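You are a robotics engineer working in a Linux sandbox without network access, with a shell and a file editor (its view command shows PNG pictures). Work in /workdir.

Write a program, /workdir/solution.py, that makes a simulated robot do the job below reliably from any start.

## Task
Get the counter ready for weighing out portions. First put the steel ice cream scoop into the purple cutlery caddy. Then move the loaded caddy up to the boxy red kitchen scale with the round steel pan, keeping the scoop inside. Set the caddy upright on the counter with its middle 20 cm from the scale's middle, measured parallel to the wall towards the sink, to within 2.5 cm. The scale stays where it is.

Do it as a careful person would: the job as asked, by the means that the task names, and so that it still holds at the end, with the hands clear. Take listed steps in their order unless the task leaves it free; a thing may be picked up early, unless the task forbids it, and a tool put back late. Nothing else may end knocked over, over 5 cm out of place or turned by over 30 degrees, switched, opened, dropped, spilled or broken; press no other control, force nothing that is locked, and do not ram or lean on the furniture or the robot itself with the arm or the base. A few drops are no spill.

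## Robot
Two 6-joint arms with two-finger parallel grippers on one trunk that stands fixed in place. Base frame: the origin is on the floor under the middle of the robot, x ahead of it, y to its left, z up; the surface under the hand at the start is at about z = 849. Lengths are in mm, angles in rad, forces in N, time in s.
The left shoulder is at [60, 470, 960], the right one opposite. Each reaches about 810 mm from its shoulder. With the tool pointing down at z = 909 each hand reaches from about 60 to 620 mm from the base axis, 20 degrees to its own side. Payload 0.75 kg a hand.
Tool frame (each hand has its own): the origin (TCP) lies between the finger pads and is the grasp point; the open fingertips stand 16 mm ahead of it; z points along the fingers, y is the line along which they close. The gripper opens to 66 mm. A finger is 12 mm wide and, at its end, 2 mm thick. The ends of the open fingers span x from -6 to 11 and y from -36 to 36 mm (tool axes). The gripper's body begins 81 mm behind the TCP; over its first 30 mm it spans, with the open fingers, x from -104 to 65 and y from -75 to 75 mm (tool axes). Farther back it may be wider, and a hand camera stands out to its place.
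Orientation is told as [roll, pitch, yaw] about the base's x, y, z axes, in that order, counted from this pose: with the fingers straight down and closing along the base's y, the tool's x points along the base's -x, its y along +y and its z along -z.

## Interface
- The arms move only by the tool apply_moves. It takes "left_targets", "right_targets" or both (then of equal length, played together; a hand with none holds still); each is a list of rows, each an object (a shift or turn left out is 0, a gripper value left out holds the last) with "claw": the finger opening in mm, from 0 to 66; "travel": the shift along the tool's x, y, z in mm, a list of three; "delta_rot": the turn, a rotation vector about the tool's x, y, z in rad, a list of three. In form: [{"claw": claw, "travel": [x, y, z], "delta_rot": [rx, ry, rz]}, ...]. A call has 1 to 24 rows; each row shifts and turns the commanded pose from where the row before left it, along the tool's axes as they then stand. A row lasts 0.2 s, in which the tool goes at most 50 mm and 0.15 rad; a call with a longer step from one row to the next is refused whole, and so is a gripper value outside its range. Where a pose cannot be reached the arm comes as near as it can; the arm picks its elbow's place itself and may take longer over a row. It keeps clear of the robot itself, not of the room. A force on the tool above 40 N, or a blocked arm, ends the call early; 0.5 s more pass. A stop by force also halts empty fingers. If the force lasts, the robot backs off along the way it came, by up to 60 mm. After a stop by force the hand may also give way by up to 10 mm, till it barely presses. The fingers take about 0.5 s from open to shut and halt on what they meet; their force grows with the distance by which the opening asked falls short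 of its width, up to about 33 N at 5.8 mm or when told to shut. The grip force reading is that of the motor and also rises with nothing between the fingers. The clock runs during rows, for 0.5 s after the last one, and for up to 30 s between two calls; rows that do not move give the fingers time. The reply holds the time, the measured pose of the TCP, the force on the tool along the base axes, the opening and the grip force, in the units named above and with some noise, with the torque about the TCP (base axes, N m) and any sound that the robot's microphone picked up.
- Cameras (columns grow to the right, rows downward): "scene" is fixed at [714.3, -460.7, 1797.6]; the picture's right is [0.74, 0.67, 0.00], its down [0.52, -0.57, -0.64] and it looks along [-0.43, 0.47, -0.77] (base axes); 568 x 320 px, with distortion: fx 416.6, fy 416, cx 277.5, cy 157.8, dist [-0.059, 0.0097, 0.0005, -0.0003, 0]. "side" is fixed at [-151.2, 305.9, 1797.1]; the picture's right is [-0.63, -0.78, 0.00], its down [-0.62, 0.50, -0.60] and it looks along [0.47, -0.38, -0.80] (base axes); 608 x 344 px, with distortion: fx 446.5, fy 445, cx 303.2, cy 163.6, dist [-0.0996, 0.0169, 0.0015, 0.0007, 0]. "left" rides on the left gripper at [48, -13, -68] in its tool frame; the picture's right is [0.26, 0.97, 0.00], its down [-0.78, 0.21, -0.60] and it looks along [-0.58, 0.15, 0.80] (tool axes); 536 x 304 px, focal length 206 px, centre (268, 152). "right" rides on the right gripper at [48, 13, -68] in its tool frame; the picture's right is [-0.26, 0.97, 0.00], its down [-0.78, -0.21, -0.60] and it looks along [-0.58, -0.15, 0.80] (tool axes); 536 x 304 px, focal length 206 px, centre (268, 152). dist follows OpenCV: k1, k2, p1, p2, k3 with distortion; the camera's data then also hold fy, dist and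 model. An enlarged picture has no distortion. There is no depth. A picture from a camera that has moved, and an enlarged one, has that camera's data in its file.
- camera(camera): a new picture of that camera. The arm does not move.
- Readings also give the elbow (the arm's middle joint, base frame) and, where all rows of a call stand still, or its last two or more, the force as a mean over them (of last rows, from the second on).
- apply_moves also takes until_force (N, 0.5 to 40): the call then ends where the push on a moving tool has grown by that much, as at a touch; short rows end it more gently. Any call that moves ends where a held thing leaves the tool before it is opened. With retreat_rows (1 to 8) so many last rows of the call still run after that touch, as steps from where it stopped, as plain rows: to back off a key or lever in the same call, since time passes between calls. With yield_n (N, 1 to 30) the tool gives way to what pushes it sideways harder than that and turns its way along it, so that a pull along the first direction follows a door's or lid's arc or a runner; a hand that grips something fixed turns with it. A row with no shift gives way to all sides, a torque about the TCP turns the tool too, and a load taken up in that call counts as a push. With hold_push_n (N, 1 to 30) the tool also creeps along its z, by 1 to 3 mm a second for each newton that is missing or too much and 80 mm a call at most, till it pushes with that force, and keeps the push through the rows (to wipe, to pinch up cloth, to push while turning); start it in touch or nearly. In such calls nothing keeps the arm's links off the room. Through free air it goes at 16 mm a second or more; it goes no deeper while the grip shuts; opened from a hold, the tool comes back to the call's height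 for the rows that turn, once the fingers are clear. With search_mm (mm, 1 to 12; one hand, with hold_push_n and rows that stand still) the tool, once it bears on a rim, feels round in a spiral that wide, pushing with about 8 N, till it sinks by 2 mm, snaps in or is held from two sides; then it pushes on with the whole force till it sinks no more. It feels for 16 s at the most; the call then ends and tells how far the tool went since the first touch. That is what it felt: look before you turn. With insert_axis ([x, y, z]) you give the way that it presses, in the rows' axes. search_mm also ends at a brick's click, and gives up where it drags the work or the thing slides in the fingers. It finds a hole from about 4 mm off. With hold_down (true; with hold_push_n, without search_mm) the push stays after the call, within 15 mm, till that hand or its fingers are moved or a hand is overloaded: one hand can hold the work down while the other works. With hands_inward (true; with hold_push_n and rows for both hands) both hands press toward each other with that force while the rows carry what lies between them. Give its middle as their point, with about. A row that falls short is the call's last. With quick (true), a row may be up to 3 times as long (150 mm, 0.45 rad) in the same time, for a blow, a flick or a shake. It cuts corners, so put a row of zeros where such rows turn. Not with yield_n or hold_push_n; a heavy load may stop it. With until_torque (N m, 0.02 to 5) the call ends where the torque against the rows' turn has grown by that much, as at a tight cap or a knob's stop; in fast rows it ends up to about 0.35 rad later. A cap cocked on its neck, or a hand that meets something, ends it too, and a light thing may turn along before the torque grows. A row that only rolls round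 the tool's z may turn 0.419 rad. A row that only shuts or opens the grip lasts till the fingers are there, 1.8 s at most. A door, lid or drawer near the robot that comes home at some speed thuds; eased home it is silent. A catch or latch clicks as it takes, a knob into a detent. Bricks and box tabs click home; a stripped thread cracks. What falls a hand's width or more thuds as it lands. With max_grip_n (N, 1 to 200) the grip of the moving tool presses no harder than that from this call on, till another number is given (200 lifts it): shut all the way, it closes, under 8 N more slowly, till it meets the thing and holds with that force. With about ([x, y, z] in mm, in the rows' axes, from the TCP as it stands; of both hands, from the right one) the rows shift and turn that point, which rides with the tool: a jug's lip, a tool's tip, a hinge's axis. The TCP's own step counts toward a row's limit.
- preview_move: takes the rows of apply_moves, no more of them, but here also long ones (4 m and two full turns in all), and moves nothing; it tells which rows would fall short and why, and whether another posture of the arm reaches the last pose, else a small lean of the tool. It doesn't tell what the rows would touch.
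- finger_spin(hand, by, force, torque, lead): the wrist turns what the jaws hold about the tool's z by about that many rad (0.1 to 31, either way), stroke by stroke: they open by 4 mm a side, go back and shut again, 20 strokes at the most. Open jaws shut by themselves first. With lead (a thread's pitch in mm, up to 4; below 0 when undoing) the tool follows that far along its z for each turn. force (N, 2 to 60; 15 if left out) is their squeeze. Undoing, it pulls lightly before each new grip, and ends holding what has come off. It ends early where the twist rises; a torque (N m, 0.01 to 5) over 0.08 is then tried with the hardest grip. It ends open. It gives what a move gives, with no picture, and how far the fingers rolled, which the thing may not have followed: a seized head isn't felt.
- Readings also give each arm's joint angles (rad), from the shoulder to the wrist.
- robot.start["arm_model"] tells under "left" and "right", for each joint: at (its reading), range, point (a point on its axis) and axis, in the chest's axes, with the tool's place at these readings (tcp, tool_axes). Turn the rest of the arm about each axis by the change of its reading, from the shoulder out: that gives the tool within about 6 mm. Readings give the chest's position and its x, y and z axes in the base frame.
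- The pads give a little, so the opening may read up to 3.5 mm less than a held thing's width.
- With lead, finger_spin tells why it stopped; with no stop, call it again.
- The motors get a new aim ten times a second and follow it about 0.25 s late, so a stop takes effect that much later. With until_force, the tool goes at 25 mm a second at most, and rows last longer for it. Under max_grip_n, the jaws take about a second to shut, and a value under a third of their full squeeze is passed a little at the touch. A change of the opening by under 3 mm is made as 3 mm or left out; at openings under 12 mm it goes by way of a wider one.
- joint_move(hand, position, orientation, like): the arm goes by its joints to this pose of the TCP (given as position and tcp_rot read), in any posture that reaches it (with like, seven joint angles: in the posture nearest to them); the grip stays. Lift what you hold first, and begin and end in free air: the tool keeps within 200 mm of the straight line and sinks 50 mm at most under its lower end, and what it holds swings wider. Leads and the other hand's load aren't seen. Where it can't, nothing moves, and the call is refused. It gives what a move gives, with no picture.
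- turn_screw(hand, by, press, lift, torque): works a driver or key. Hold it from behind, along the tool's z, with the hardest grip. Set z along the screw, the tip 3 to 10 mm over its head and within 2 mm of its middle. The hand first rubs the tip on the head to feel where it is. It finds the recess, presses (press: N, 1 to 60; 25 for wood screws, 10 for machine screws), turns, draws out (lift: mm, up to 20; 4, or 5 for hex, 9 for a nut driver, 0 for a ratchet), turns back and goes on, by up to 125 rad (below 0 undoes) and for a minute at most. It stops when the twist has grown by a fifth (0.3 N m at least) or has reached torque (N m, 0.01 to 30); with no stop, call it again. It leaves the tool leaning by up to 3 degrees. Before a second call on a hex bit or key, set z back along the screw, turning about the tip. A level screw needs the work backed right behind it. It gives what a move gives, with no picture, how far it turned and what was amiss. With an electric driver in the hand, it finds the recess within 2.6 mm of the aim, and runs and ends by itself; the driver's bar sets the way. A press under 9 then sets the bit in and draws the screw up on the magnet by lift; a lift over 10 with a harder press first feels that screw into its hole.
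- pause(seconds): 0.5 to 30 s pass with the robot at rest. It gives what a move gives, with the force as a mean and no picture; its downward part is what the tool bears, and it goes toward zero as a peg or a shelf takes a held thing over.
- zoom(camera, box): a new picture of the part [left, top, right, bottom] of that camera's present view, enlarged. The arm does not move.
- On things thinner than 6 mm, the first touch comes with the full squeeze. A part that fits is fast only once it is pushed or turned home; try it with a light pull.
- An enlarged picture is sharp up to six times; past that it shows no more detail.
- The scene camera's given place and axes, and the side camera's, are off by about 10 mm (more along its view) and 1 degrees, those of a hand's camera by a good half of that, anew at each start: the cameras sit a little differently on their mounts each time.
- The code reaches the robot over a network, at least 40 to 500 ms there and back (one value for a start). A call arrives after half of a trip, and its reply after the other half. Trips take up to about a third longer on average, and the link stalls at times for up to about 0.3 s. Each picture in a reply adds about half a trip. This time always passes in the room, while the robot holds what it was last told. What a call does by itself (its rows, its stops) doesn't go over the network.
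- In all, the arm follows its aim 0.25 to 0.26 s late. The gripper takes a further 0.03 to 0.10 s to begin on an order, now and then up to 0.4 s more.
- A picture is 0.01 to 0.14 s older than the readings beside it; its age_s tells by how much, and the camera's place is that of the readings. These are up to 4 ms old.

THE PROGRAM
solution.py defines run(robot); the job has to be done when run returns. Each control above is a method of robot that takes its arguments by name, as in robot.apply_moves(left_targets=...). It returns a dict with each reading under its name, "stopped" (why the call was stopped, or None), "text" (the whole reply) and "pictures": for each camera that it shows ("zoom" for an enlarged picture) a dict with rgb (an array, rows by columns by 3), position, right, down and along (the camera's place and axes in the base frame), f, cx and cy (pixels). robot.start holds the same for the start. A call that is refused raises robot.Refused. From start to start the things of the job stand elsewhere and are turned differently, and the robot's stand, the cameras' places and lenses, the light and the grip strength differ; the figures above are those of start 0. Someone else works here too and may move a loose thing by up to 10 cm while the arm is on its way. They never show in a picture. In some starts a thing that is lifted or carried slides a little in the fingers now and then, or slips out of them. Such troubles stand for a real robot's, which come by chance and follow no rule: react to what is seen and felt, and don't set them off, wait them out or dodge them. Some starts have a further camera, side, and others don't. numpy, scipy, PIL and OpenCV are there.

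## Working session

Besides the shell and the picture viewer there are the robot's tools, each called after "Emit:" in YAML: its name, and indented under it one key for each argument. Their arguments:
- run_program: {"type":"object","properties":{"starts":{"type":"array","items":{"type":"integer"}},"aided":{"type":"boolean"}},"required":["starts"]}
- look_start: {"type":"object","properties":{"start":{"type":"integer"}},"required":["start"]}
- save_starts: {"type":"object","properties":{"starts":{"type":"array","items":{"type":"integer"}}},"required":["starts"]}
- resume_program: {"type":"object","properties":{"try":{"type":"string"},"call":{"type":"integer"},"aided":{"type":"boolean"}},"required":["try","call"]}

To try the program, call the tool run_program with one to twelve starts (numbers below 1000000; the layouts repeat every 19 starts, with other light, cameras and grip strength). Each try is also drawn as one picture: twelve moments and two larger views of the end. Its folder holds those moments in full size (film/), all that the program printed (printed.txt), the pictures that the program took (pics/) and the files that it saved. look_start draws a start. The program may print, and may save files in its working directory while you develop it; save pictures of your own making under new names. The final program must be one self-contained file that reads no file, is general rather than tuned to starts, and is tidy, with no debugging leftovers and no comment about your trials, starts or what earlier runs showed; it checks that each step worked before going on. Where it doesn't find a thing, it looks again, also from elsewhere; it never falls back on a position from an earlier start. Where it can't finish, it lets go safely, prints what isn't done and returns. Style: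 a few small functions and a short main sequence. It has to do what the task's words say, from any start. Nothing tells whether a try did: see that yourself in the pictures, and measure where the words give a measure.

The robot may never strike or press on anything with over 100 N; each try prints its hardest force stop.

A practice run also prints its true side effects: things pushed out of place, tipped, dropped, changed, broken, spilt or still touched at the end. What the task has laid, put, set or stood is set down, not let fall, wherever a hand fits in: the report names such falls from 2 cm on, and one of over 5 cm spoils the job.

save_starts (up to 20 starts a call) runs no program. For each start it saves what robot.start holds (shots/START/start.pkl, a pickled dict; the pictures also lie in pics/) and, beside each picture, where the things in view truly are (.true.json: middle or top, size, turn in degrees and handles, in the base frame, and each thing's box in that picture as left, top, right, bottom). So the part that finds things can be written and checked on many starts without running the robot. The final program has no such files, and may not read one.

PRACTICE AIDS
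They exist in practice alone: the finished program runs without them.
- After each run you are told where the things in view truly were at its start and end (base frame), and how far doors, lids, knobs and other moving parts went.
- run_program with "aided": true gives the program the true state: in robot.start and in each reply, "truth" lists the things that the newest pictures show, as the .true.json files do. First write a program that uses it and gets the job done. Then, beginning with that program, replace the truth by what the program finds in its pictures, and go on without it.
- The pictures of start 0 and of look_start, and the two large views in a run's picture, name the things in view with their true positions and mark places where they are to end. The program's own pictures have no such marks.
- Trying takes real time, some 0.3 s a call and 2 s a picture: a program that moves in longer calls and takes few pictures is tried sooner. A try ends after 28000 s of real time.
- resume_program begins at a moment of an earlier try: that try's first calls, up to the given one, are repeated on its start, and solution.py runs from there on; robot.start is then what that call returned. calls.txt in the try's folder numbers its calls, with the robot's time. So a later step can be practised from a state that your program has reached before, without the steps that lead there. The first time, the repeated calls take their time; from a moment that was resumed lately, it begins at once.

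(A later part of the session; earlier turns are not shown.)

View /workdir/v/a.png

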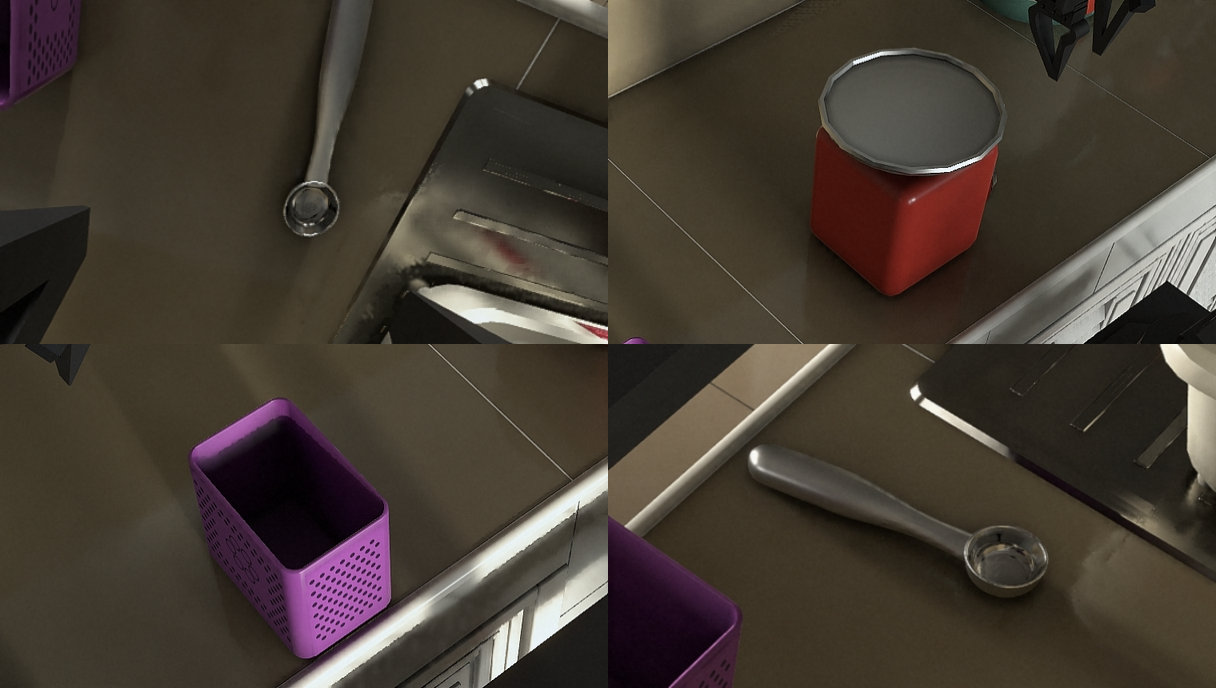

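```bash
cd /workdir; cat > lib0.py <<'E'
import numpy as np, pickle, time, cv2
from scipy.spatial.transform import Rotation as Rot, Slerp
R0=np.diag([-1.,1,-1])
def rv(v): return Rot.from_rotvec(v).as_matrix()
def Rz(a): return rv([0,0,a])
def Ry(a): return rv([0,a,0])
def Rx(a): return rv([a,0,0])
def logR(R): return Rot.from_matrix(R).as_rotvec()
SH={'left':np.array([60.,470,960]),'right':np.array([60.,-470,960])}
L1,L2,L3,OFF=305.9,300.,200.,0.197
def ik(h,p,R):
    w=p-L3*R[:,2]-SH[h]
    D=np.linalg.norm(w)
    if D>L1+L2-3: return None
    yaw=np.arctan2(w[1],w[0]); phi=np.arctan2(np.hypot(w[0],w[1]),w[2])
    a1=phi-np.arccos((L1*L1+D*D-L2*L2)/(2*L1*D)); a2=phi+np.arccos((L2*L2+D*D-L1*L1)/(2*L2*D))
    M=(Rz(yaw)@Ry(a2)).T@R
    q=np.array([yaw,a1-OFF,a2-a1+OFF,np.arctan2(M[1,2],M[0,2]),np.arccos(M[2,2]),np.arctan2(M[2,1],-M[2,0])])
    if q[1]>1.2 or q[4]>2.17 or abs(q[3])>3 or abs(q[5])>3: return None
    return q
def fk(h,q):
    A=Rz(q[0]); F=A@Ry(q[1]+q[2]); R=F@Rz(q[3])@Ry(q[4])@Rz(q[5])
    return SH[h]+L1*(A@Ry(q[1]+OFF))[:,2]+L2*F[:,2]+L3*R[:,2],R
def pose(r,h): return np.array(r[h+'_position']), Rot.from_euler('xyz',r[h+'_tcp_rot']).as_matrix()@R0
def joints(r,h):
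    q=np.delete(np.array(r[h+'_joint angles']),2)
    return q*([-1,1,1,-1,1,-1] if h=='left' else 1)
class Arm:
    def __init__(s,robot,h):
        s.robot,s.h,s.r=robot,h,robot.start
        s.cp,s.cR=pose(s.r,h)
    def pose(s): return pose(s.r,s.h)
    def follow(s,poses,claw=None,rest=2,**kw):
        rows=[]
        for p,R in poses:
            row={'travel':(s.cR.T@(p-s.cp)).tolist(),'delta_rot':logR(s.cR.T@R).tolist()}
            if claw is not None: row['claw']=claw
            rows.append(row); s.cp,s.cR=p,R
        rows+=[{} if claw is None else {'claw':claw}]*rest
        for i in range(0,len(rows),24):
            s.r=s.robot.apply_moves(**{s.h+'_targets':rows[i:i+24]},**kw)
            if s.r['stopped']:
                print('STOPPED',s.r['stopped']); break
        return s.r
    def line(s,p,R=None,step=30,turn=0.1,**kw):
        R=s.cR if R is None else R
        v=logR(s.cR.T@R); n=int(max(np.linalg.norm(p-s.cp)/step,np.linalg.norm(v)/turn))+1
        return s.follow([(s.cp+(p-s.cp)*k/n,s.cR@rv(v*k/n)) for k in range(1,n+1)],**kw)
    def swing(s,p,R,**kw):
        a,b=ik(s.h,s.cp,s.cR),ik(s.h,p,R)
        n=2
        while True:
            P=[fk(s.h,a+(b-a)*k/n) for k in range(n+1)]
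            if all(np.linalg.norm(u[0]-v[0])<35 and np.linalg.norm(logR(u[1].T@v[1]))<0.13 for u,v in zip(P,P[1:])): break
            n+=1
        return s.follow(P[1:],**kw)
    def err(s):
        p,R=s.pose(); return np.round(p-s.cp,1),np.round(np.degrees(logR(R@s.cR.T)),1)
def truth(r):
    return {t['name']:t for t in r['truth']}
CAM={'left':(np.array([48,-13,-68.]),np.array([-.58,.15,.8])),'right':(np.array([48,13,-68.]),np.array([-.58,-.15,.8]))}
E
cat > main0.py <<'E'
def run(robot):
    T=truth(robot.start)
    A={h:Arm(robot,h) for h in('left','right')}
    log=[]
    def snap(a,tag):
        r=robot.camera(camera=a.h); T.update(truth(r))
        log.append(dict(tag=tag,h=a.h,pic=r['pictures'][a.h],pose=a.pose(),cmd=(a.cp,a.cR),q=joints(a.r,a.h),T=dict(T)))
        print(tag,a.h,np.round(a.cp),a.err(),a.r[a.h+'_contact_force'],np.round(joints(a.r,a.h),2))
    def view(a,tgt,dist,yaw,tilt,tag):
        R=Rz(yaw)@Ry(-tilt)@R0
        d=R@np.array([-.4,0,.92])
        p=np.array(tgt)-d*dist-R@CAM[a.h][0]
        if ik(a.h,p,R) is None or p[2]<1095: print('skip',tag,yaw,tilt,p); return
        a.swing(p,R,rest=3); snap(a,tag)
    l,r=A['left'],A['right']
    snap(l,'start'); snap(r,'start')
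    c=np.array(T['purple cutlery caddy']['centre']); s=np.array(T['ice cream scoop']['centre'])
    r.swing(np.array([280,-470,1160.]),R0)
    for yaw,tilt,dist in[(0,0,350),(-.8,0,330),(-.8,.3,380),(-.4,.3,360)]: view(l,c,dist,yaw,tilt,'caddy')
    for yaw,tilt,dist in[(0,0,350),(-.8,0,340),(-.5,.3,400)]: view(l,s,dist,yaw,tilt,'scoop')
    l.swing(np.array([280,400,1160.]),R0)
    for yaw,tilt,dist in[(0,0,350),(.8,0,330),(.8,.3,380),(.4,.3,360),(0,.3,380)]: view(r,c,dist,yaw,tilt,'caddy')
    k=np.array(T['scale pan']['centre'])
    for yaw,tilt,dist in[(0,0.3,330),(0,.6,380),(-.5,.4,330)]: view(r,k+[0,130,-50],dist,yaw,tilt,'scale')
    for i in range(3):
        r.follow([],rest=2); print(r.err())
    for i in range(3):
        p,R=r.pose()
        if i==0: gp,gR=r.cp,r.cR
        r.line(r.cp+gp-p,gR@R.T@r.cR); print('corr',r.pose()[0]-gp,r.err())
    pickle.dump(log,open('log.pkl','wb'))
E
cat lib0.py main0.py > solution.py; python3 - <<'E'
import pickle
from lib0 import *
d=pickle.load(open('shots/0/start.pkl','rb'))
for h in SH:
    p,R=pose(d,h); print(ik(h,p,R),joints(d,h),fk(h,joints(d,h))[0],p)
E
```

```text
[-8.64876504e-01  1.87933558e-01  8.73173817e-01  5.89982289e-04
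  2.09187541e+00 -8.64554215e-01] [-0.866  0.187  0.876 -0.     2.089 -0.864] [ 302.73682023  184.60212891 1189.50905933] [ 303.   185.1 1189.9]
[ 4.02145815e-04 -3.37033938e-01  1.58389784e+00 -2.09696403e-03
  1.90173286e+00  1.72072660e-03] [ 0.002 -0.337  1.585 -0.002  1.901  0.002] [ 300.33808469 -469.89771422 1158.07882886] [ 300.3 -470.3 1158.4]
```

Emit:
run_program:
  starts: [18,7,13]
  aided: true

```text
start 18: the program ran to its end; ended at 49 s after 30 calls; force stops 0; side effects: none; picture: runs/003_start18/film.png
truly, at the start (base frame, mm): ice cream scoop middle [451.0, 206.0, 862.0], turned 113.0 degrees; purple cutlery caddy middle [453.0, -26.0, 915.0], turned 0.0 degrees; scale pan middle [537.0, -309.0, 1047.0], slid to -0.0 (shut -2.0, open 16.0); dial scale middle [537.0, -313.0, 934.0], turned 0.0 degrees
truly, at the end (base frame, mm): ice cream scoop middle [451.0, 206.0, 862.0], turned 113.0 degrees; purple cutlery caddy middle [453.0, -26.0, 915.0], turned 0.0 degrees; tiled counter top [590.0, -500.0, 850.0], turned 0.0 degrees; scale pan middle [537.0, -309.0, 1047.0], slid to -0.0 (shut -2.0, open 16.0); dial scale middle [537.0, -313.0, 934.0], turned 0.0 degrees; drainer cover middle [589.0, 578.0, 1071.0], turned to -0.0 degrees (shut 0.0, open 112.0); blue dish cloth middle [639.0, 568.0, 1112.0], its own corners [[509.0, 428.0, 1038.0], [795.0, 428.0, 1127.0], [795.0, 705.0, 1125.0], [510.0, 704.0, 1042.0]], 86% lying open
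truly, parts that move: scale pan slides from -2 (shut) to 16 (open) mm: -0 at the start, -0 to -0 on the way, -0 at the end; drainer cover turns from 0 (shut) to 112 (open) degrees: -0 at the start, -0 to -0 on the way, -0 at the end
start left [ 270.  107. 1168.] (array([0., 0., 0.]), array([0., 0., 0.])) [0.2, 0.2, -1.0] [-1.05  0.36  0.7  -0.    2.09 -1.04]
start right [ 274.  -97. 1167.] (array([0., 0., 0.]), array([0., 0., 0.])) [1.2, 1.0, 0.8] [1.05 0.42 0.6  0.   2.14 1.05]
skip caddy 0 0 [ 361.  -13. 1169.]
skip caddy -0.8 0 [ 403.8022656    43.31509886 1150.6       ]
caddy left [ 335.  114. 1153.] (array([ 1.3, -4.8, -9.4]), array([0.8, 1. , 0. ])) [12.9, -17.5, 12.1] [-0.93  0.19  1.07  0.04  1.61 -0.13]
caddy left [ 302.   52. 1138.] (array([-0.9,  2.9,  2.6]), array([-0.2, -0.2, -0.1])) [-8.7, 18.8, -13.8] [-1.13  0.33  0.88  0.2   1.7  -0.68]
scoop left [ 359.  219. 1116.] (array([ 5.1, -4. , -7.1]), array([ 0.4,  0.9, -0.2])) [13.1, -11.9, 7.5] [-0.7   0.16  1.2  -0.    1.79 -0.69]
scoop left [ 399.  278. 1107.] (array([ 2.8, -1.7, -6.4]), array([0.1, 1.2, 0.1])) [15.9, -10.1, 9.6] [-0.51  0.14  1.26 -0.01  1.76  0.29]
scoop left [ 286.  311. 1116.] (array([ 3.4,  1.6, -2. ]), array([-0.2,  0.4, -0.1])) [9.9, -4.8, 9.3] [-0.62 -0.45  1.86  0.03  1.44 -0.12]
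skip caddy 0 0 [ 361.  -39. 1169.]
skip caddy 0.8 0 [ 403.8022656   -95.31509886 1150.6       ]
caddy right [ 335. -166. 1153.] (array([-1.4, -4.9,  1. ]), array([ 0.3, -0.1, -0.3])) [-4.4, -6.4, -3.2] [ 0.83 -0.    1.29 -0.01  1.55  0.04]
caddy right [ 302. -104. 1138.] (array([-2.2, -2.6,  3.8]), array([ 0.3, -0.2,  0.2])) [-5.8, -13.4, -9.7] [ 1.07  0.13  1.16 -0.18  1.61  0.64]
caddy right [ 270.  -39. 1153.] (array([-0.5, -1.7,  4.8]), array([0.2, 0. , 0.3])) [-7.1, -24.5, -18.7] [ 1.23  0.51  0.52 -0.31  1.99  1.08]
scale right [ 387. -192. 1197.] (array([ 1.9,  2.5, -8.6]), array([-0.6,  1.1, -0.2])) [14.6, 17.2, 17.1] [ 0.8   0.24  0.83 -0.22  1.87  0.72]
scale right [ 292. -192. 1171.] (array([ 0.4,  0.1, -3.9]), array([-0.5,  0.3, -0.1])) [6.1, 13.8, 9.3] [ 1.16 -0.16  1.5  -0.54  1.55  1.1 ]
skip scale -0.5 0.4 [ 382.35414092 -109.33000319 1181.29082943]
(array([ 0.3, -0.1, -4.1]), array([-0.5,  0.3, -0.1]))
(array([ 0.2, -0.1, -4.1]), array([-0.5,  0.3, -0.1]))
(array([ 0.2, -0.2, -4.2]), array([-0.5,  0.3, -0.1]))
corr [ 0.13822446  0.3        -3.29169193] (array([ 0.4,  0.1, -7.5]), array([-0.9,  0.5, -0.1]))
corr [0.23822446 0.5        0.70830807] (array([ 0.6,  0.6, -6.8]), array([-0.7,  0.5, -0.2]))
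corr [-0.16177554  0.4         2.20830807] (array([ 0.5,  1. , -4.6]), array([-0.4,  0.5, -0.2]))

start 7: the program ran to its end; ended at 40 s after 28 calls; force stops 0; side effects: none; picture: runs/003_start7/film.png
truly, at the start (base frame, mm): ice cream scoop middle [481.0, 211.0, 862.0], turned 112.0 degrees; purple cutlery caddy middle [428.0, -43.0, 915.0], turned 0.0 degrees; scale pan middle [621.0, -339.0, 1047.0], slid to -0.0 (shut -2.0, open 16.0)
truly, at the end (base frame, mm): ice cream scoop middle [481.0, 211.0, 862.0], turned 112.0 degrees; purple cutlery caddy middle [428.0, -43.0, 915.0], turned 0.0 degrees; tiled counter top [590.0, -550.0, 850.0], turned 0.0 degrees; scale pan middle [621.0, -339.0, 1047.0], slid to -0.0 (shut -2.0, open 16.0); drainer cover middle [589.0, 528.0, 1071.0], turned to -0.0 degrees (shut 0.0, open 112.0); dial scale middle [621.0, -343.0, 934.0], turned 0.0 degrees; blue dish cloth middle [639.0, 518.0, 1112.0], its own corners [[509.0, 378.0, 1038.0], [795.0, 378.0, 1127.0], [795.0, 655.0, 1125.0], [510.0, 654.0, 1042.0]], 86% lying open
truly, parts that move: scale pan slides from -2 (shut) to 16 (open) mm: -0 at the start, -0 to -0 on the way, -0 at the end; drainer cover turns from 0 (shut) to 112 (open) degrees: -0 at the start, -0 to -0 on the way, -0 at the end
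start left [ 269.  110. 1168.] (array([0., 0., 0.]), array([0., 0., 0.])) [0.8, -0.3, 0.5] [-1.04  0.33  0.74 -0.    2.08 -1.04]
start right [ 271. -105. 1167.] (array([0., 0., 0.]), array([0., 0., 0.])) [0.2, 1.3, 1.7] [1.05 0.37 0.68 0.   2.1  1.05]
skip caddy 0 0 [ 336.  -30. 1169.]
skip caddy -0.8 0 [ 378.8022656    26.31509886 1150.6       ]
caddy left [ 310.   97. 1153.] (array([  0.6,  -4.5, -10.2]), array([1.1, 1. , 0.1])) [12.1, -19.4, 12.4] [-1.01  0.19  1.07  0.06  1.61 -0.2 ]
caddy left [ 277.   35. 1138.] (array([-1.8,  1.5,  3.9]), array([-0.3, -0.3, -0.3])) [-6.0, 18.1, -12.8] [-1.2   0.36  0.83  0.22  1.73 -0.73]
scoop left [ 389.  224. 1116.] (array([ 5.5, -3.1, -9.1]), array([ 0.2,  0.8, -0.1])) [17.2, -13.9, 8.7] [-0.64  0.24  1.1  -0.    1.82 -0.64]
scoop left [ 429.  283. 1107.] (array([ 2.8, -1.3, -8.2]), array([0.1, 1.3, 0.2])) [16.6, -9.3, 8.9] [-0.46  0.23  1.14 -0.01  1.79  0.33]
scoop left [ 316.  316. 1116.] (array([ 3.1,  2.9, -3.8]), array([-0.3,  0.8,  0. ])) [11.8, -4.8, 8.7] [-0.53 -0.38  1.81 -0.    1.42 -0.03]
skip caddy 0 0 [ 336.  -56. 1169.]
skip caddy 0.8 0 [ 378.8022656  -112.31509886 1150.6       ]
caddy right [ 310. -183. 1153.] (array([-3.4, -4.5,  0.9]), array([0.2, 0.4, 0.1])) [-7.0, -9.8, -9.4] [ 0.86 -0.11  1.4  -0.01  1.55  0.06]
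caddy right [ 277. -121. 1138.] (array([-2.6, -2.5,  1.9]), array([ 0.2, -0.2,  0.1])) [-5.8, -13.0, -12.0] [ 1.11  0.03  1.3  -0.19  1.58  0.68]
caddy right [ 245.  -56. 1153.] (array([-2. , -3. ,  2.3]), array([0.3, 0. , 0.1])) [-5.3, -20.8, -15.9] [ 1.28  0.33  0.82 -0.3   1.88  1.17]
skip scale 0 0.3 [ 471.12717422 -222.         1197.25357948]
scale right [ 376. -222. 1171.] (array([ 1.2,  3.3, -4.6]), array([-0.2,  0.9,  0.2])) [8.1, 12.8, 9.8] [ 0.88 -0.09  1.43 -0.45  1.42  0.86]
skip scale -0.5 0.4 [ 466.35414092 -139.33000319 1181.29082943]
(array([ 1.1,  3.1, -4.7]), array([-0.3,  0.9,  0.2]))
(array([ 1.1,  2.9, -4.8]), array([-0.3,  0.9,  0.2]))
(array([ 1.1,  2.8, -4.8]), array([-0.3,  0.9,  0.2]))
corr [ 0.43822446 -0.8         1.20830807] (array([ 1.6,  2. , -3.6]), array([-0.1,  0.9,  0.1]))
corr [-0.26177554 -0.2         0.60830807] (array([ 1.3,  1.8, -3. ]), array([-0. ,  0.7,  0.1]))
corr [ 0.03822446 -0.2        -0.29169193] (array([ 1.4,  1.6, -3.3]), array([0.1, 0.6, 0. ]))

start 13: the program ran to its end; ended at 38 s after 28 calls; force stops 0; side effects: none; picture: runs/003_start13/film.png
truly, at the start (base frame, mm): ice cream scoop middle [519.0, 23.0, 862.0], turned 130.0 degrees; purple cutlery caddy middle [416.0, -155.0, 915.0], turned 0.0 degrees; drainer cover middle [589.0, 528.0, 1071.0], turned to -0.0 degrees (shut 0.0, open 112.0); blue dish cloth middle [639.0, 518.0, 1112.0], its own corners [[509.0, 378.0, 1038.0], [795.0, 378.0, 1127.0], [795.0, 655.0, 1125.0], [510.0, 654.0, 1042.0]], 86% lying open; scale pan middle [558.0, -399.0, 1047.0], slid to -0.0 (shut -2.0, open 16.0); dial scale middle [558.0, -403.0, 934.0], turned 0.0 degrees
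truly, at the end (base frame, mm): ice cream scoop middle [519.0, 23.0, 862.0], turned 130.0 degrees; purple cutlery caddy middle [416.0, -155.0, 915.0], turned 0.0 degrees; scale pan middle [558.0, -399.0, 1047.0], slid to -0.0 (shut -2.0, open 16.0); drainer cover middle [589.0, 528.0, 1071.0], turned to -0.0 degrees (shut 0.0, open 112.0); dial scale middle [558.0, -403.0, 934.0], turned 0.0 degrees; blue dish cloth middle [639.0, 518.0, 1112.0], its own corners [[509.0, 378.0, 1038.0], [795.0, 378.0, 1127.0], [795.0, 655.0, 1125.0], [510.0, 654.0, 1042.0]], 86% lying open
truly, parts that move: drainer cover turns from 0 (shut) to 112 (open) degrees: -0 at the start, -0 to -0 on the way, -0 at the end; scale pan slides from -2 (shut) to 16 (open) mm: -0 at the start, -0 to -0 on the way, -0 at the end
start left [ 300.  470. 1168.] (array([0., 0., 0.]), array([0., 0., 0.])) [-0.3, -0.5, 0.1] [ 0.   -0.33  1.54 -0.    1.93  0.  ]
start right [ 297. -194. 1169.] (array([0., 0., 0.]), array([0., 0., 0.])) [-0.5, -0.1, -0.7] [0.86 0.1  1.08 0.   1.98 0.86]
skip caddy 0 0 [ 324. -142. 1169.]
skip caddy -0.8 0 [ 366.8022656   -85.68490114 1150.6       ]
skip caddy -0.8 0.3 [ 298.12545719  -14.97261123 1153.28865384]
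skip caddy -0.4 0.3 [ 264.94884352  -77.02243779 1138.0746241 ]
skip scoop 0 0 [ 427.   36. 1116.]
skip scoop -0.8 0 [ 467.01543876   95.18452322 1106.8       ]
scoop left [ 354.  128. 1116.] (array([-0.8,  1.9, -2.1]), array([ 0.9,  0.1, -0.1])) [-7.1, 10.0, -5.6] [-0.92  0.14  1.24  0.13  1.5  -0.4 ]
caddy right [ 324. -168. 1169.] (array([-0.7, -2. ,  2.3]), array([ 0.3, -0.1,  0.1])) [-11.5, -13.7, -14.7] [0.85 0.24 0.86 0.   2.03 0.85]
caddy right [ 367. -224. 1151.] (array([ 2. ,  3.4, -7.6]), array([-0.7,  1. , -0.2])) [14.8, 12.8, 11.8] [ 0.68  0.2   1.03  0.    1.94 -0.12]
caddy right [ 298. -295. 1153.] (array([ 1.8,  0.3, -2.4]), array([-0.2,  0.6,  0. ])) [8.8, 7.8, 8.5] [ 0.59 -0.35  1.66  0.07  1.56 -0.21]
caddy right [ 265. -233. 1138.] (array([-1.7, -2.5,  3. ]), array([ 0.4, -0.3,  0.2])) [-2.6, -5.9, -4.7] [ 0.96 -0.31  1.65 -0.16  1.54  0.54]
caddy right [ 233. -168. 1153.] (array([-2.1, -2.3,  1.3]), array([ 0.3, -0.3, -0. ])) [-2.5, -10.3, -8.2] [ 1.21 -0.1   1.4  -0.29  1.72  1.15]
scale right [ 408. -282. 1197.] (array([-1.4, -0.1,  1.5]), array([ 0.4, -0.1, -0.1])) [-12.0, -6.8, -13.8] [ 0.58  0.04  1.07 -0.16  1.77  0.52]
scale right [ 313. -282. 1171.] (array([ 2. ,  2.6, -3.6]), array([-0.4,  0.6,  0.1])) [7.1, 7.7, 8.0] [ 0.93 -0.36  1.7  -0.47  1.45  0.89]
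scale right [ 403. -199. 1181.] (array([-0.5, -1.5,  2.1]), array([ 0.3, -0. ,  0.5])) [-13.8, -13.8, -15.4] [ 0.84  0.29  0.8  -0.41  1.92  1.16]
(array([-0.4, -1.6,  2.2]), array([ 0.3, -0. ,  0.5]))
(array([-0.3, -1.6,  2.3]), array([ 0.3, -0. ,  0.3]))
(array([-0.3, -1.6,  2.3]), array([ 0.3, -0. ,  0.3]))
corr [ 0.54585908 -1.46999681 -0.19082943] (array([ 0.3, -3. ,  2.1]), array([0.1, 0.1, 0.4]))
corr [ 0.04585908 -0.66999681  0.10917057] (array([ 0.3, -3.7,  2.2]), array([-0. , -0. ,  0.2]))
corr [-0.85414092  0.43000319  0.00917057] (array([-0.5, -3.3,  2.2]), array([ 0.1, -0. , -0. ]))
```

```bash
cd /workdir; ls runs/003_start18; cat > viz.py <<'E'
import numpy as np, cv2, pickle
def proj(pic,P):
    P=np.asarray(P,float); M=np.array([pic['right'],pic['down'],pic['along']])
    c=(P-pic['position'])@M.T; x=c[...,:2]/np.maximum(c[...,2:],1)
    if 'dist' in pic:
        k1,k2,p1,p2,k3=pic['dist']; r=(x**2).sum(-1,keepdims=True); a,b=x[...,:1],x[...,1:]
        x=x*(1+k1*r+k2*r*r)+np.concatenate([2*p1*a*b+p2*(r+2*a*a),p1*(r+2*b*b)+2*p2*a*b],-1)
    return x*[pic['f'],pic.get('fy',pic['f'])]+[pic['cx'],pic['cy']]
def poly(im,pic,P,col,closed=True,k=1):
    cv2.polylines(im,[np.round(((proj(pic,P)+0.0)*k-0.5)*8).astype(np.int32)],closed,col,1,cv2.LINE_AA,3)
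def box(im,pic,c,s,yaw,col,k=1):
    a=np.radians(yaw);R=np.array([[np.cos(a),-np.sin(a),0],[np.sin(a),np.cos(a),0],[0,0,1]])
    S=np.array([[1,1],[1,-1],[-1,-1],[-1,1]])
    lo=np.c_[S,-np.ones(4)]*np.array(s)/2@R.T+c; hi=np.c_[S,np.ones(4)]*np.array(s)/2@R.T+c
    poly(im,pic,lo,col,k=k);poly(im,pic,hi,col,k=k)
    for a,b in zip(lo,hi): poly(im,pic,[a,b],col,k=k)
def overlay(pic,T,k=1):
    im=cv2.resize(pic['rgb'],None,fx=k,fy=k).copy()
    for n in('purple cutlery caddy','dial scale','ice cream scoop'):
        if n in T: box(im,pic,T[n]['centre'],T[n]['size'],T[n]['yaw'],(0,255,0),k)
    return im
def sheet(ims,cols,out,size=None):
    if size: ims=[cv2.resize(i,size,interpolation=cv2.INTER_AREA) for i in ims]
    ims=list(ims)+[np.zeros_like(ims[0])]*(-len(ims)%cols)
    cv2.imwrite(out,np.vstack([np.hstack(ims[i:i+cols]) for i in range(0,len(ims),cols)])[:,:,::-1])
E
python3 - <<'E'
from viz import *
L=pickle.load(open('runs/003_start18/log.pkl','rb'))
sheet([overlay(e['pic'],L[-1]['T']) for e in L],3,'v/a.png')
E
```

```text
calls.txt
film
film.png
log.pkl
pics
printed.txt
solution.py
```

View /workdir/v/a.png

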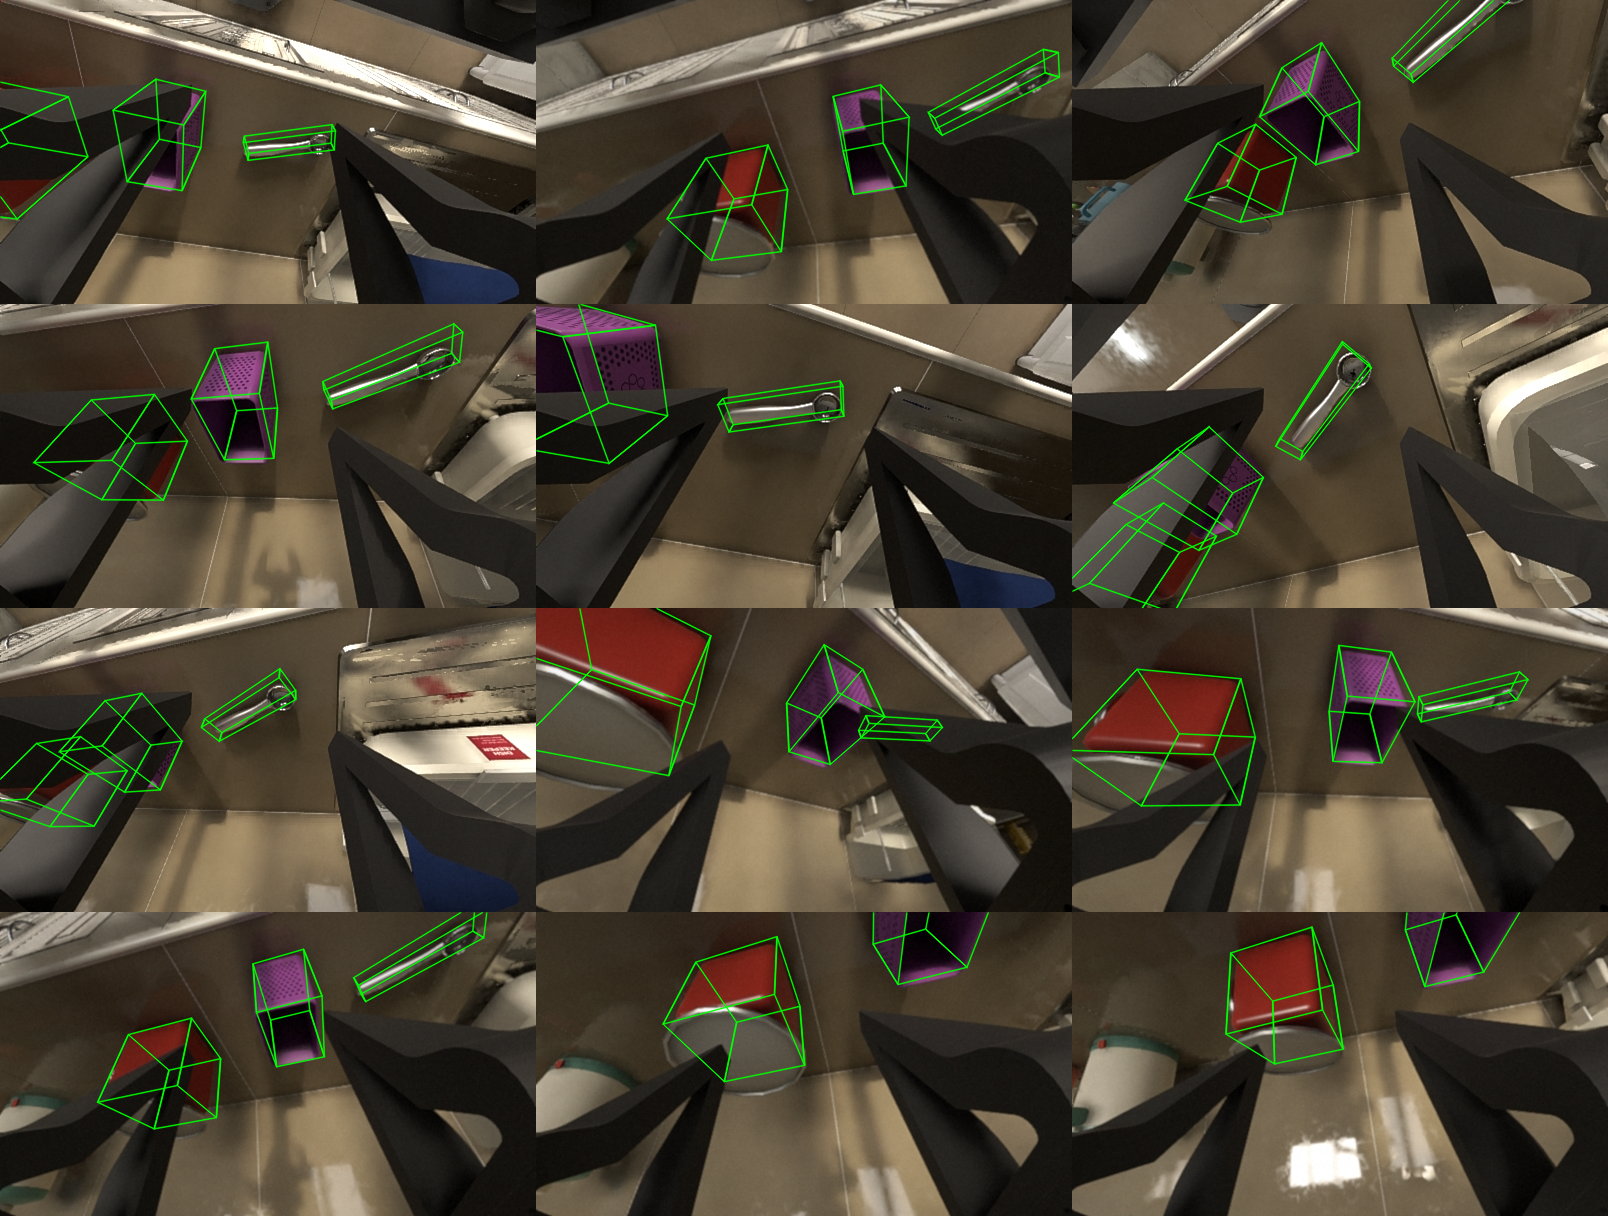

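```bash
cd /workdir; cat >> lib0.py <<'E'
def settle(a,p,R,n=2,**kw):
    for i in range(n):
        mp,mR=a.pose(); a.line(a.cp+p-mp,R@mR.T@a.cR,**kw)
def zoom_at(robot,cam,P,size):
    pic=robot.start['pictures'][cam]; M=np.array([pic['right'],pic['down'],pic['along']]); c=M@(P-pic['position'])
    u=c[:2]/c[2]*pic['f']+[pic['cx'],pic['cy']]; r=size*pic['f']/c[2]; H,W=pic['rgb'].shape[:2]
    try: return robot.zoom(camera=cam,box=[max(0,u[0]-r*1.7),max(0,u[1]-r),min(W,u[0]+r*1.7),min(H,u[1]+r)])
    except robot.Refused as e: print(e); return robot.camera(camera=cam)
E
cat > main0.py <<'E'
def run(robot):
    T=truth(robot.start); S=T['ice cream scoop']
    a=Arm(robot,'left'); b=Arm(robot,'right')
    b.swing(np.array([250,-470,1160.]),R0)
    yaw=np.radians(S['yaw']); u=np.array([np.cos(yaw),np.sin(yaw),0])
    g=np.array(S['centre'])-u*65
    R=Rz(yaw+np.pi)@R0
    def rep(tag,pic=True):
        if pic:
            zoom_at(robot,'side',a.pose()[0],130); r=zoom_at(robot,'scene',a.pose()[0],130); robot.camera(camera='left')
        r=robot.pause(seconds=0.5); s=truth(r).get('ice cream scoop',{})
        p,Rm=a.pose()
        print(tag,p,a.err()[0],r['left_mean force'],r['left_width'],r['left_finger_force'],s.get('centre'),s.get('tilt'),s.get('foot_top_z'),np.round(Rm.T@(s.get('centre',p)-p)))
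    a.swing(g+[0,0,150],R); a.line(g+[0,0,45]); settle(a,g+[0,0,45],R); rep('hover')
    for i in range(9):
        a.line(a.cp+[0,0,-7]); print('  down',np.round(a.cp[2],1),a.pose()[0],a.r['left_mean force'])
    a.line(a.cp+[0,0,8]); rep('low',False)
    a.follow([],claw=0,rest=4); rep('shut')
    a.line(a.cp+[0,0,60],step=15); rep('lift60',False)
    a.line(a.cp+[0,0,150],step=25); rep('lift210')
    for f in (16,10,6,4,3,2):
        a.follow([],claw=0,rest=8,max_grip_n=f); rep('f%d'%f,f in(6,2))
E
cat lib0.py main0.py > solution.py
```

```text
(no output)
```

Emit:
run_program:
  starts: [1]
  aided: true

```text
start 1: the program ran to its end; ended at 63 s after 50 calls; force stops 0; side effects: none; picture: runs/004_start1/film.png
truly, at the start (base frame, mm): ice cream scoop middle [494.0, 235.0, 862.0], turned -148.0 degrees; purple cutlery caddy middle [525.0, -41.0, 915.0], turned 0.0 degrees; tiled counter top [540.0, -500.0, 850.0], turned 0.0 degrees; scale pan middle [467.0, -425.0, 1047.0], slid to -0.0 (shut -2.0, open 16.0); dial scale middle [467.0, -429.0, 934.0], turned 0.0 degrees
truly, at the end (base frame, mm): ice cream scoop middle [536.0, 310.0, 861.0], turned -10.0 degrees; purple cutlery caddy middle [525.0, -41.0, 915.0], turned 0.0 degrees; tiled counter top [540.0, -500.0, 850.0], turned 0.0 degrees; scale pan middle [467.0, -425.0, 1047.0], slid to -0.0 (shut -2.0, open 16.0); blue dish cloth middle [589.0, 568.0, 1112.0], its own corners [[459.0, 428.0, 1038.0], [745.0, 428.0, 1127.0], [745.0, 705.0, 1125.0], [460.0, 704.0, 1042.0]], 86% lying open; drainer cover middle [539.0, 578.0, 1071.0], turned to -0.0 degrees (shut 0.0, open 112.0); dial scale middle [467.0, -429.0, 934.0], turned 0.0 degrees; covered dish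 drainer middle [638.0, 578.0, 990.0], turned 0.0 degrees
truly, parts that move: scale pan slides from -2 (shut) to 16 (open) mm: -0 at the start, -0 to -0 on the way, -0 at the end; drainer cover turns from 0 (shut) to 112 (open) degrees: -0 at the start, -0 to -0 on the way, -0 at the end
hover [549.2 270.3 907.8] [ -0.7  -1.8 -16.6] [21.71, -8.62, -0.93] 66.1 0.1 [494.0, 235.0, 862.0] 0 [849.0, 875.0] [66. -0. 46.]
  down 917.4 [548.3 270.4 902.3] [24.24, -9.86, 0.66]
  down 910.4 [548.2 270.5 897.6] [22.15, -9.34, 1.25]
  down 903.4 [548.3 270.3 893.3] [20.09, -8.16, 1.37]
  down 896.4 [548.2 270.3 888.5] [17.13, -7.13, 1.97]
  down 889.4 [548.5 270.4 885.1] [13.77, -6.25, 3.22]
  down 882.4 [548.8 270.3 881.2] [11.09, -4.49, 3.32]
  down 875.4 [548.8 270.1 877.6] [8.82, -3.84, 4.82]
  down 868.4 [549.5 269.8 874.3] [5.31, -2.62, 5.98]
  down 861.4 [549.5 270.  867.3] [5.68, -2.62, 8.0]
low [547.2 271.1 867.6] [-2.7 -1.  -1.8] [-13.95, 5.44, -1.36] 66.1 0.0 [494.0, 235.0, 862.0] 0 [849.0, 875.0] [64. -2.  4.]
shut [547.1 271.3 867.9] [-2.8 -0.8 -1.5] [-12.98, 4.88, -0.07] 26.1 28.1 [488.0, 242.0, 862.0] 1 [849.0, 876.0] [66.  7.  4.]
lift60 [544.9 272.9 905.7] [ -5.    0.8 -23.7] [-2.03, 0.7, -10.12] 26.1 28.2 [487.0, 243.0, 902.0] 3 [887.0, 916.0] [65.  6.  4.]
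lift210 [ 547.1  272.8 1069.3] [ -2.8   0.7 -10.1] [-7.08, 3.2, -2.11] 25.8 28.0 [485.0, 240.0, 1064.0] 1 [1049.0, 1079.0] [70.  5.  4.]
f16 [ 547.4  272.9 1074. ] [-2.5  0.8 -5.4] [-8.5, 3.09, -3.17] 26.1 17.9 [484.0, 241.0, 1063.0] 2 [1048.0, 1079.0] [71.  7.  9.]
f10 [ 547.7  272.8 1072.3] [-2.2  0.7 -7.1] [2.81, -1.2, 2.96] 26.4 11.4 [485.0, 243.0, 1047.0] 16 [1009.0, 1085.0] [70.  9. 23.]
STOPPED stopped in row 4 (left hand): the held thing left the tool; the commanded pose is now the measured one
f6 [ 548.3  273.4 1072.9] [-1.6  1.3 -6.5] [2.79, -1.03, 1.73] 0.0 22.3 [536.0, 310.0, 861.0] 177 [845.0, 877.0] [ -3.  43. 211.]
f4 [ 548.2  273.1 1072.2] [-1.7  1.  -7.2] [1.89, -0.68, 1.5] 0.0 21.9 [536.0, 310.0, 861.0] 177 [845.0, 877.0] [ -4.  43. 210.]
f3 [ 548.2  273.1 1071.8] [-1.7  1.  -7.6] [1.81, -0.52, 0.83] 0.0 21.7 [536.0, 310.0, 861.0] 177 [845.0, 877.0] [ -4.  43. 210.]
f2 [ 548.3  273.1 1071.6] [-1.6  1.  -7.8] [1.01, -0.4, 0.55] 0.0 22.0 [536.0, 310.0, 861.0] 177 [845.0, 877.0] [ -4.  43. 210.]
```

```bash
cd /workdir; ls runs/004_start1/pics/*.png | xargs -n1 basename | tr '\n' ' '; python3 - <<'E'
from viz import *
import glob
f=sorted(glob.glob('runs/004_start1/pics/*.png'))[4:13]
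sheet([cv2.imread(x)[:,:,::-1] for x in f],3,'v/a.png',(536,304))
E
```

```text
000_left.png 000_right.png 000_scene.png 000_side.png 007_zoom.png 008_zoom.png 009_left.png 027_zoom.png 028_zoom.png 029_left.png 035_zoom.png 036_zoom.png 037_left.png 046_zoom.png 047_zoom.png 048_left.png 057_zoom.png 058_zoom.png 059_left.png 
```

View /workdir/v/a.png

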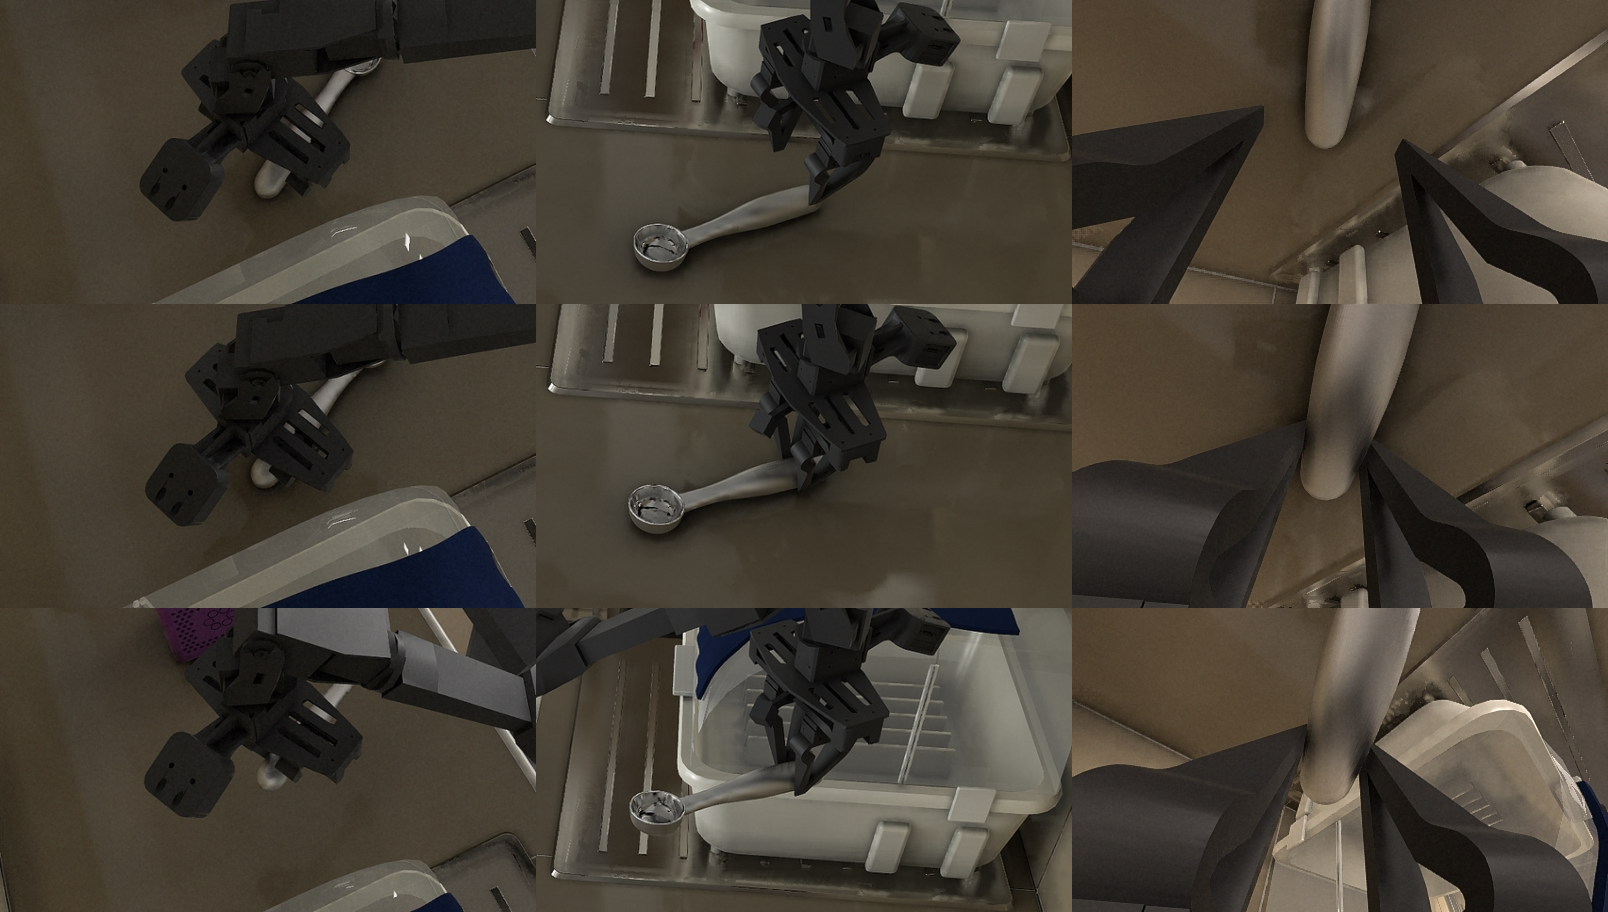

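Emit:
save_starts:
  starts: [19,20,21,22,23,24,25,26,27,28,29,30,31,32,33,34,35,36,37]

```text
shots/19: start.pkl, pics/000_scene.true.json, pics/000_right.true.json, pics/000_left.true.json, pics/000_side.true.json
shots/20: start.pkl, pics/000_scene.true.json, pics/000_right.true.json, pics/000_left.true.json, pics/000_side.true.json
shots/21: start.pkl, pics/000_scene.true.json, pics/000_right.true.json, pics/000_left.true.json, pics/000_side.true.json
shots/22: start.pkl, pics/000_scene.true.json, pics/000_right.true.json, pics/000_left.true.json, pics/000_side.true.json
shots/23: start.pkl, pics/000_scene.true.json, pics/000_right.true.json, pics/000_left.true.json, pics/000_side.true.json
shots/24: start.pkl, pics/000_scene.true.json, pics/000_right.true.json, pics/000_left.true.json, pics/000_side.true.json
shots/25: start.pkl, pics/000_scene.true.json, pics/000_right.true.json, pics/000_left.true.json, pics/000_side.true.json
shots/26: start.pkl, pics/000_scene.true.json, pics/000_right.true.json, pics/000_left.true.json, pics/000_side.true.json
shots/27: start.pkl, pics/000_scene.true.json, pics/000_right.true.json, pics/000_left.true.json, pics/000_side.true.json
shots/28: start.pkl, pics/000_scene.true.json, pics/000_right.true.json, pics/000_left.true.json, pics/000_side.true.json
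shots/29: start.pkl, pics/000_scene.true.json, pics/000_right.true.json, pics/000_left.true.json, pics/000_side.true.json
shots/30: start.pkl, pics/000_scene.true.json, pics/000_right.true.json, pics/000_left.true.json, pics/000_side.true.json
shots/31: start.pkl, pics/000_scene.true.json, pics/000_right.true.json, pics/000_left.true.json, pics/000_side.true.json
shots/32: start.pkl, pics/000_scene.true.json, pics/000_right.true.json, pics/000_left.true.json, pics/000_side.true.json
shots/33: start.pkl, pics/000_scene.true.json, pics/000_right.true.json, pics/000_left.true.json, pics/000_side.true.json
shots/34: start.pkl, pics/000_scene.true.json, pics/000_right.true.json, pics/000_left.true.json, pics/000_side.true.json
shots/35: start.pkl, pics/000_scene.true.json, pics/000_right.true.json, pics/000_left.true.json, pics/000_side.true.json
shots/36: start.pkl, pics/000_scene.true.json, pics/000_right.true.json, pics/000_left.true.json, pics/000_side.true.json
shots/37: start.pkl, pics/000_scene.true.json, pics/000_right.true.json, pics/000_left.true.json, pics/000_side.true.json
```

```bash
cd /workdir; cat > data.py <<'E'
import pickle, json, glob, os, numpy as np
def load(s):
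    d=pickle.load(open(f'shots/{s}/start.pkl','rb')); T={}
    for k in range(s%19,200,19):
        for f in glob.glob(f'shots/{k}/pics/*.true.json'):
            for t in json.load(open(f))['things']:
                if k==s or t['name'] not in T: T[t['name']]=t
    return d,T
def starts(): return sorted(int(x) for x in os.listdir('shots'))
E
python3 - <<'E'
from data import *
from viz import *
for s in starts():
    d,T=load(s)
    if s>=19: print(s,list(d['pictures']),[T[n]['centre'][:2] for n in ('ice cream scoop','purple cutlery caddy','scale pan','drainer cover') if n in T],T['ice cream scoop']['yaw'],T['purple cutlery caddy']['yaw'],d['pictures']['scene']['position'])
ims=[]
for s,c in [(0,'left'),(0,'right'),(7,'scene'),(7,'right'),(9,'side'),(17,'scene'),(3,'side'),(15,'right')]:
    d,T=load(s); im=cv2.resize(d['pictures'][c]['rgb'],(536,304)); f=cv2.GaussianBlur(im.astype(np.float32),(0,0),0.8); r,g,b=f.transpose(2,0,1)
    pu=(np.minimum(r,b)-g)/(np.maximum(r,b)+10); re=(r-np.maximum(g,b))/(r+10); bl=(b-np.maximum(r,g))/(b+10)
    ims+= [(np.dstack([re,pu,bl]).clip(0,1)*255).astype(np.uint8)]
sheet(ims,3,'v/a.png',(450,255))
E
```

```text
19 ['scene', 'right', 'left', 'side'] [[374.0, 267.0], [336.0, 29.0], [420.0, -384.0]] 11.0 0.0 [-115.1  338.8 1749.3]
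20 ['scene', 'right', 'left', 'side'] [[494.0, 235.0], [525.0, -41.0], [467.0, -425.0]] -148.0 0.0 [ 483.2  517.9 1750.1]
21 ['scene', 'right', 'left', 'side'] [[566.0, 213.0], [555.0, -14.0], [589.0, 528.0]] -79.0 0.0 [ 367.7  763.8 1625. ]
22 ['scene', 'right', 'left', 'side'] [[307.0, 122.0], [556.0, -76.0], [517.0, -414.0], [539.0, 478.0]] 117.0 0.0 [ 681.1 -407.4 1643.1]
23 ['scene', 'right', 'left', 'side'] [[619.0, 123.0], [598.0, -142.0], [542.0, -442.0], [639.0, 478.0]] 145.0 0.0 [ 628.2 -365.7 1777.8]
24 ['scene', 'right', 'left', 'side'] [[481.0, 103.0], [533.0, -169.0], [645.0, -337.0], [639.0, 528.0]] 134.0 0.0 [ 288.7  646.  1702.9]
25 ['scene', 'right', 'left', 'side'] [[413.0, 169.0], [552.0, 62.0], [471.0, -333.0]] 83.0 0.0 [ 654.5  498.6 1649.7]
26 ['scene', 'right', 'left', 'side'] [[481.0, 211.0], [428.0, -43.0], [621.0, -339.0]] 112.0 0.0 [ 734.7 -369.  1628.6]
27 ['scene', 'right', 'left', 'side'] [[575.0, 197.0], [551.0, -187.0], [572.0, -486.0], [639.0, 528.0]] -117.0 0.0 [ 721.3 -348.9 1776.7]
28 ['scene', 'right', 'left', 'side'] [[399.0, 144.0], [309.0, -53.0], [491.0, -520.0], [539.0, 528.0]] -11.0 0.0 [ 701.1 -280.8 1802.6]
29 ['scene', 'right', 'left', 'side'] [[539.0, 79.0], [348.0, -92.0], [536.0, -508.0], [539.0, 478.0]] -179.0 0.0 [ 394.  -777.7 1968. ]
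30 ['scene', 'right', 'left', 'side'] [[497.0, 236.0], [419.0, -120.0], [639.0, -350.0], [589.0, 528.0]] -39.0 0.0 [ 187.8 -502.7 2058.3]
31 ['scene', 'right', 'left', 'side'] [[552.0, 139.0], [432.0, -76.0], [533.0, -511.0]] -43.0 0.0 [ 592.9  535.5 1672.6]
32 ['scene', 'right', 'left', 'side'] [[519.0, 23.0], [416.0, -155.0], [558.0, -399.0], [589.0, 528.0]] 130.0 0.0 [ 712.6  624.4 1676.9]
33 ['scene', 'right', 'left', 'side'] [[516.0, 155.0], [487.0, -181.0], [592.0, -329.0], [589.0, 528.0]] -30.0 0.0 [ 442.7 -364.6 1744.1]
34 ['scene', 'right', 'left', 'side'] [[596.0, 120.0], [464.0, -151.0], [455.0, -543.0], [589.0, 528.0]] 125.0 0.0 [ 311.7  559.1 1801.5]
35 ['scene', 'right', 'left', 'side'] [[474.0, 124.0], [457.0, -33.0], [639.0, 528.0]] -164.0 0.0 [ 796.8  593.7 1756.3]
36 ['scene', 'right', 'left', 'side'] [[421.0, 21.0], [501.0, -160.0], [424.0, -387.0], [589.0, 528.0]] -86.0 0.0 [ 534.7  733.9 1625. ]
37 ['scene', 'right', 'left', 'side'] [[451.0, 206.0], [453.0, -26.0], [537.0, -309.0]] 113.0 0.0 [ 680.1  472.6 1674.8]
```

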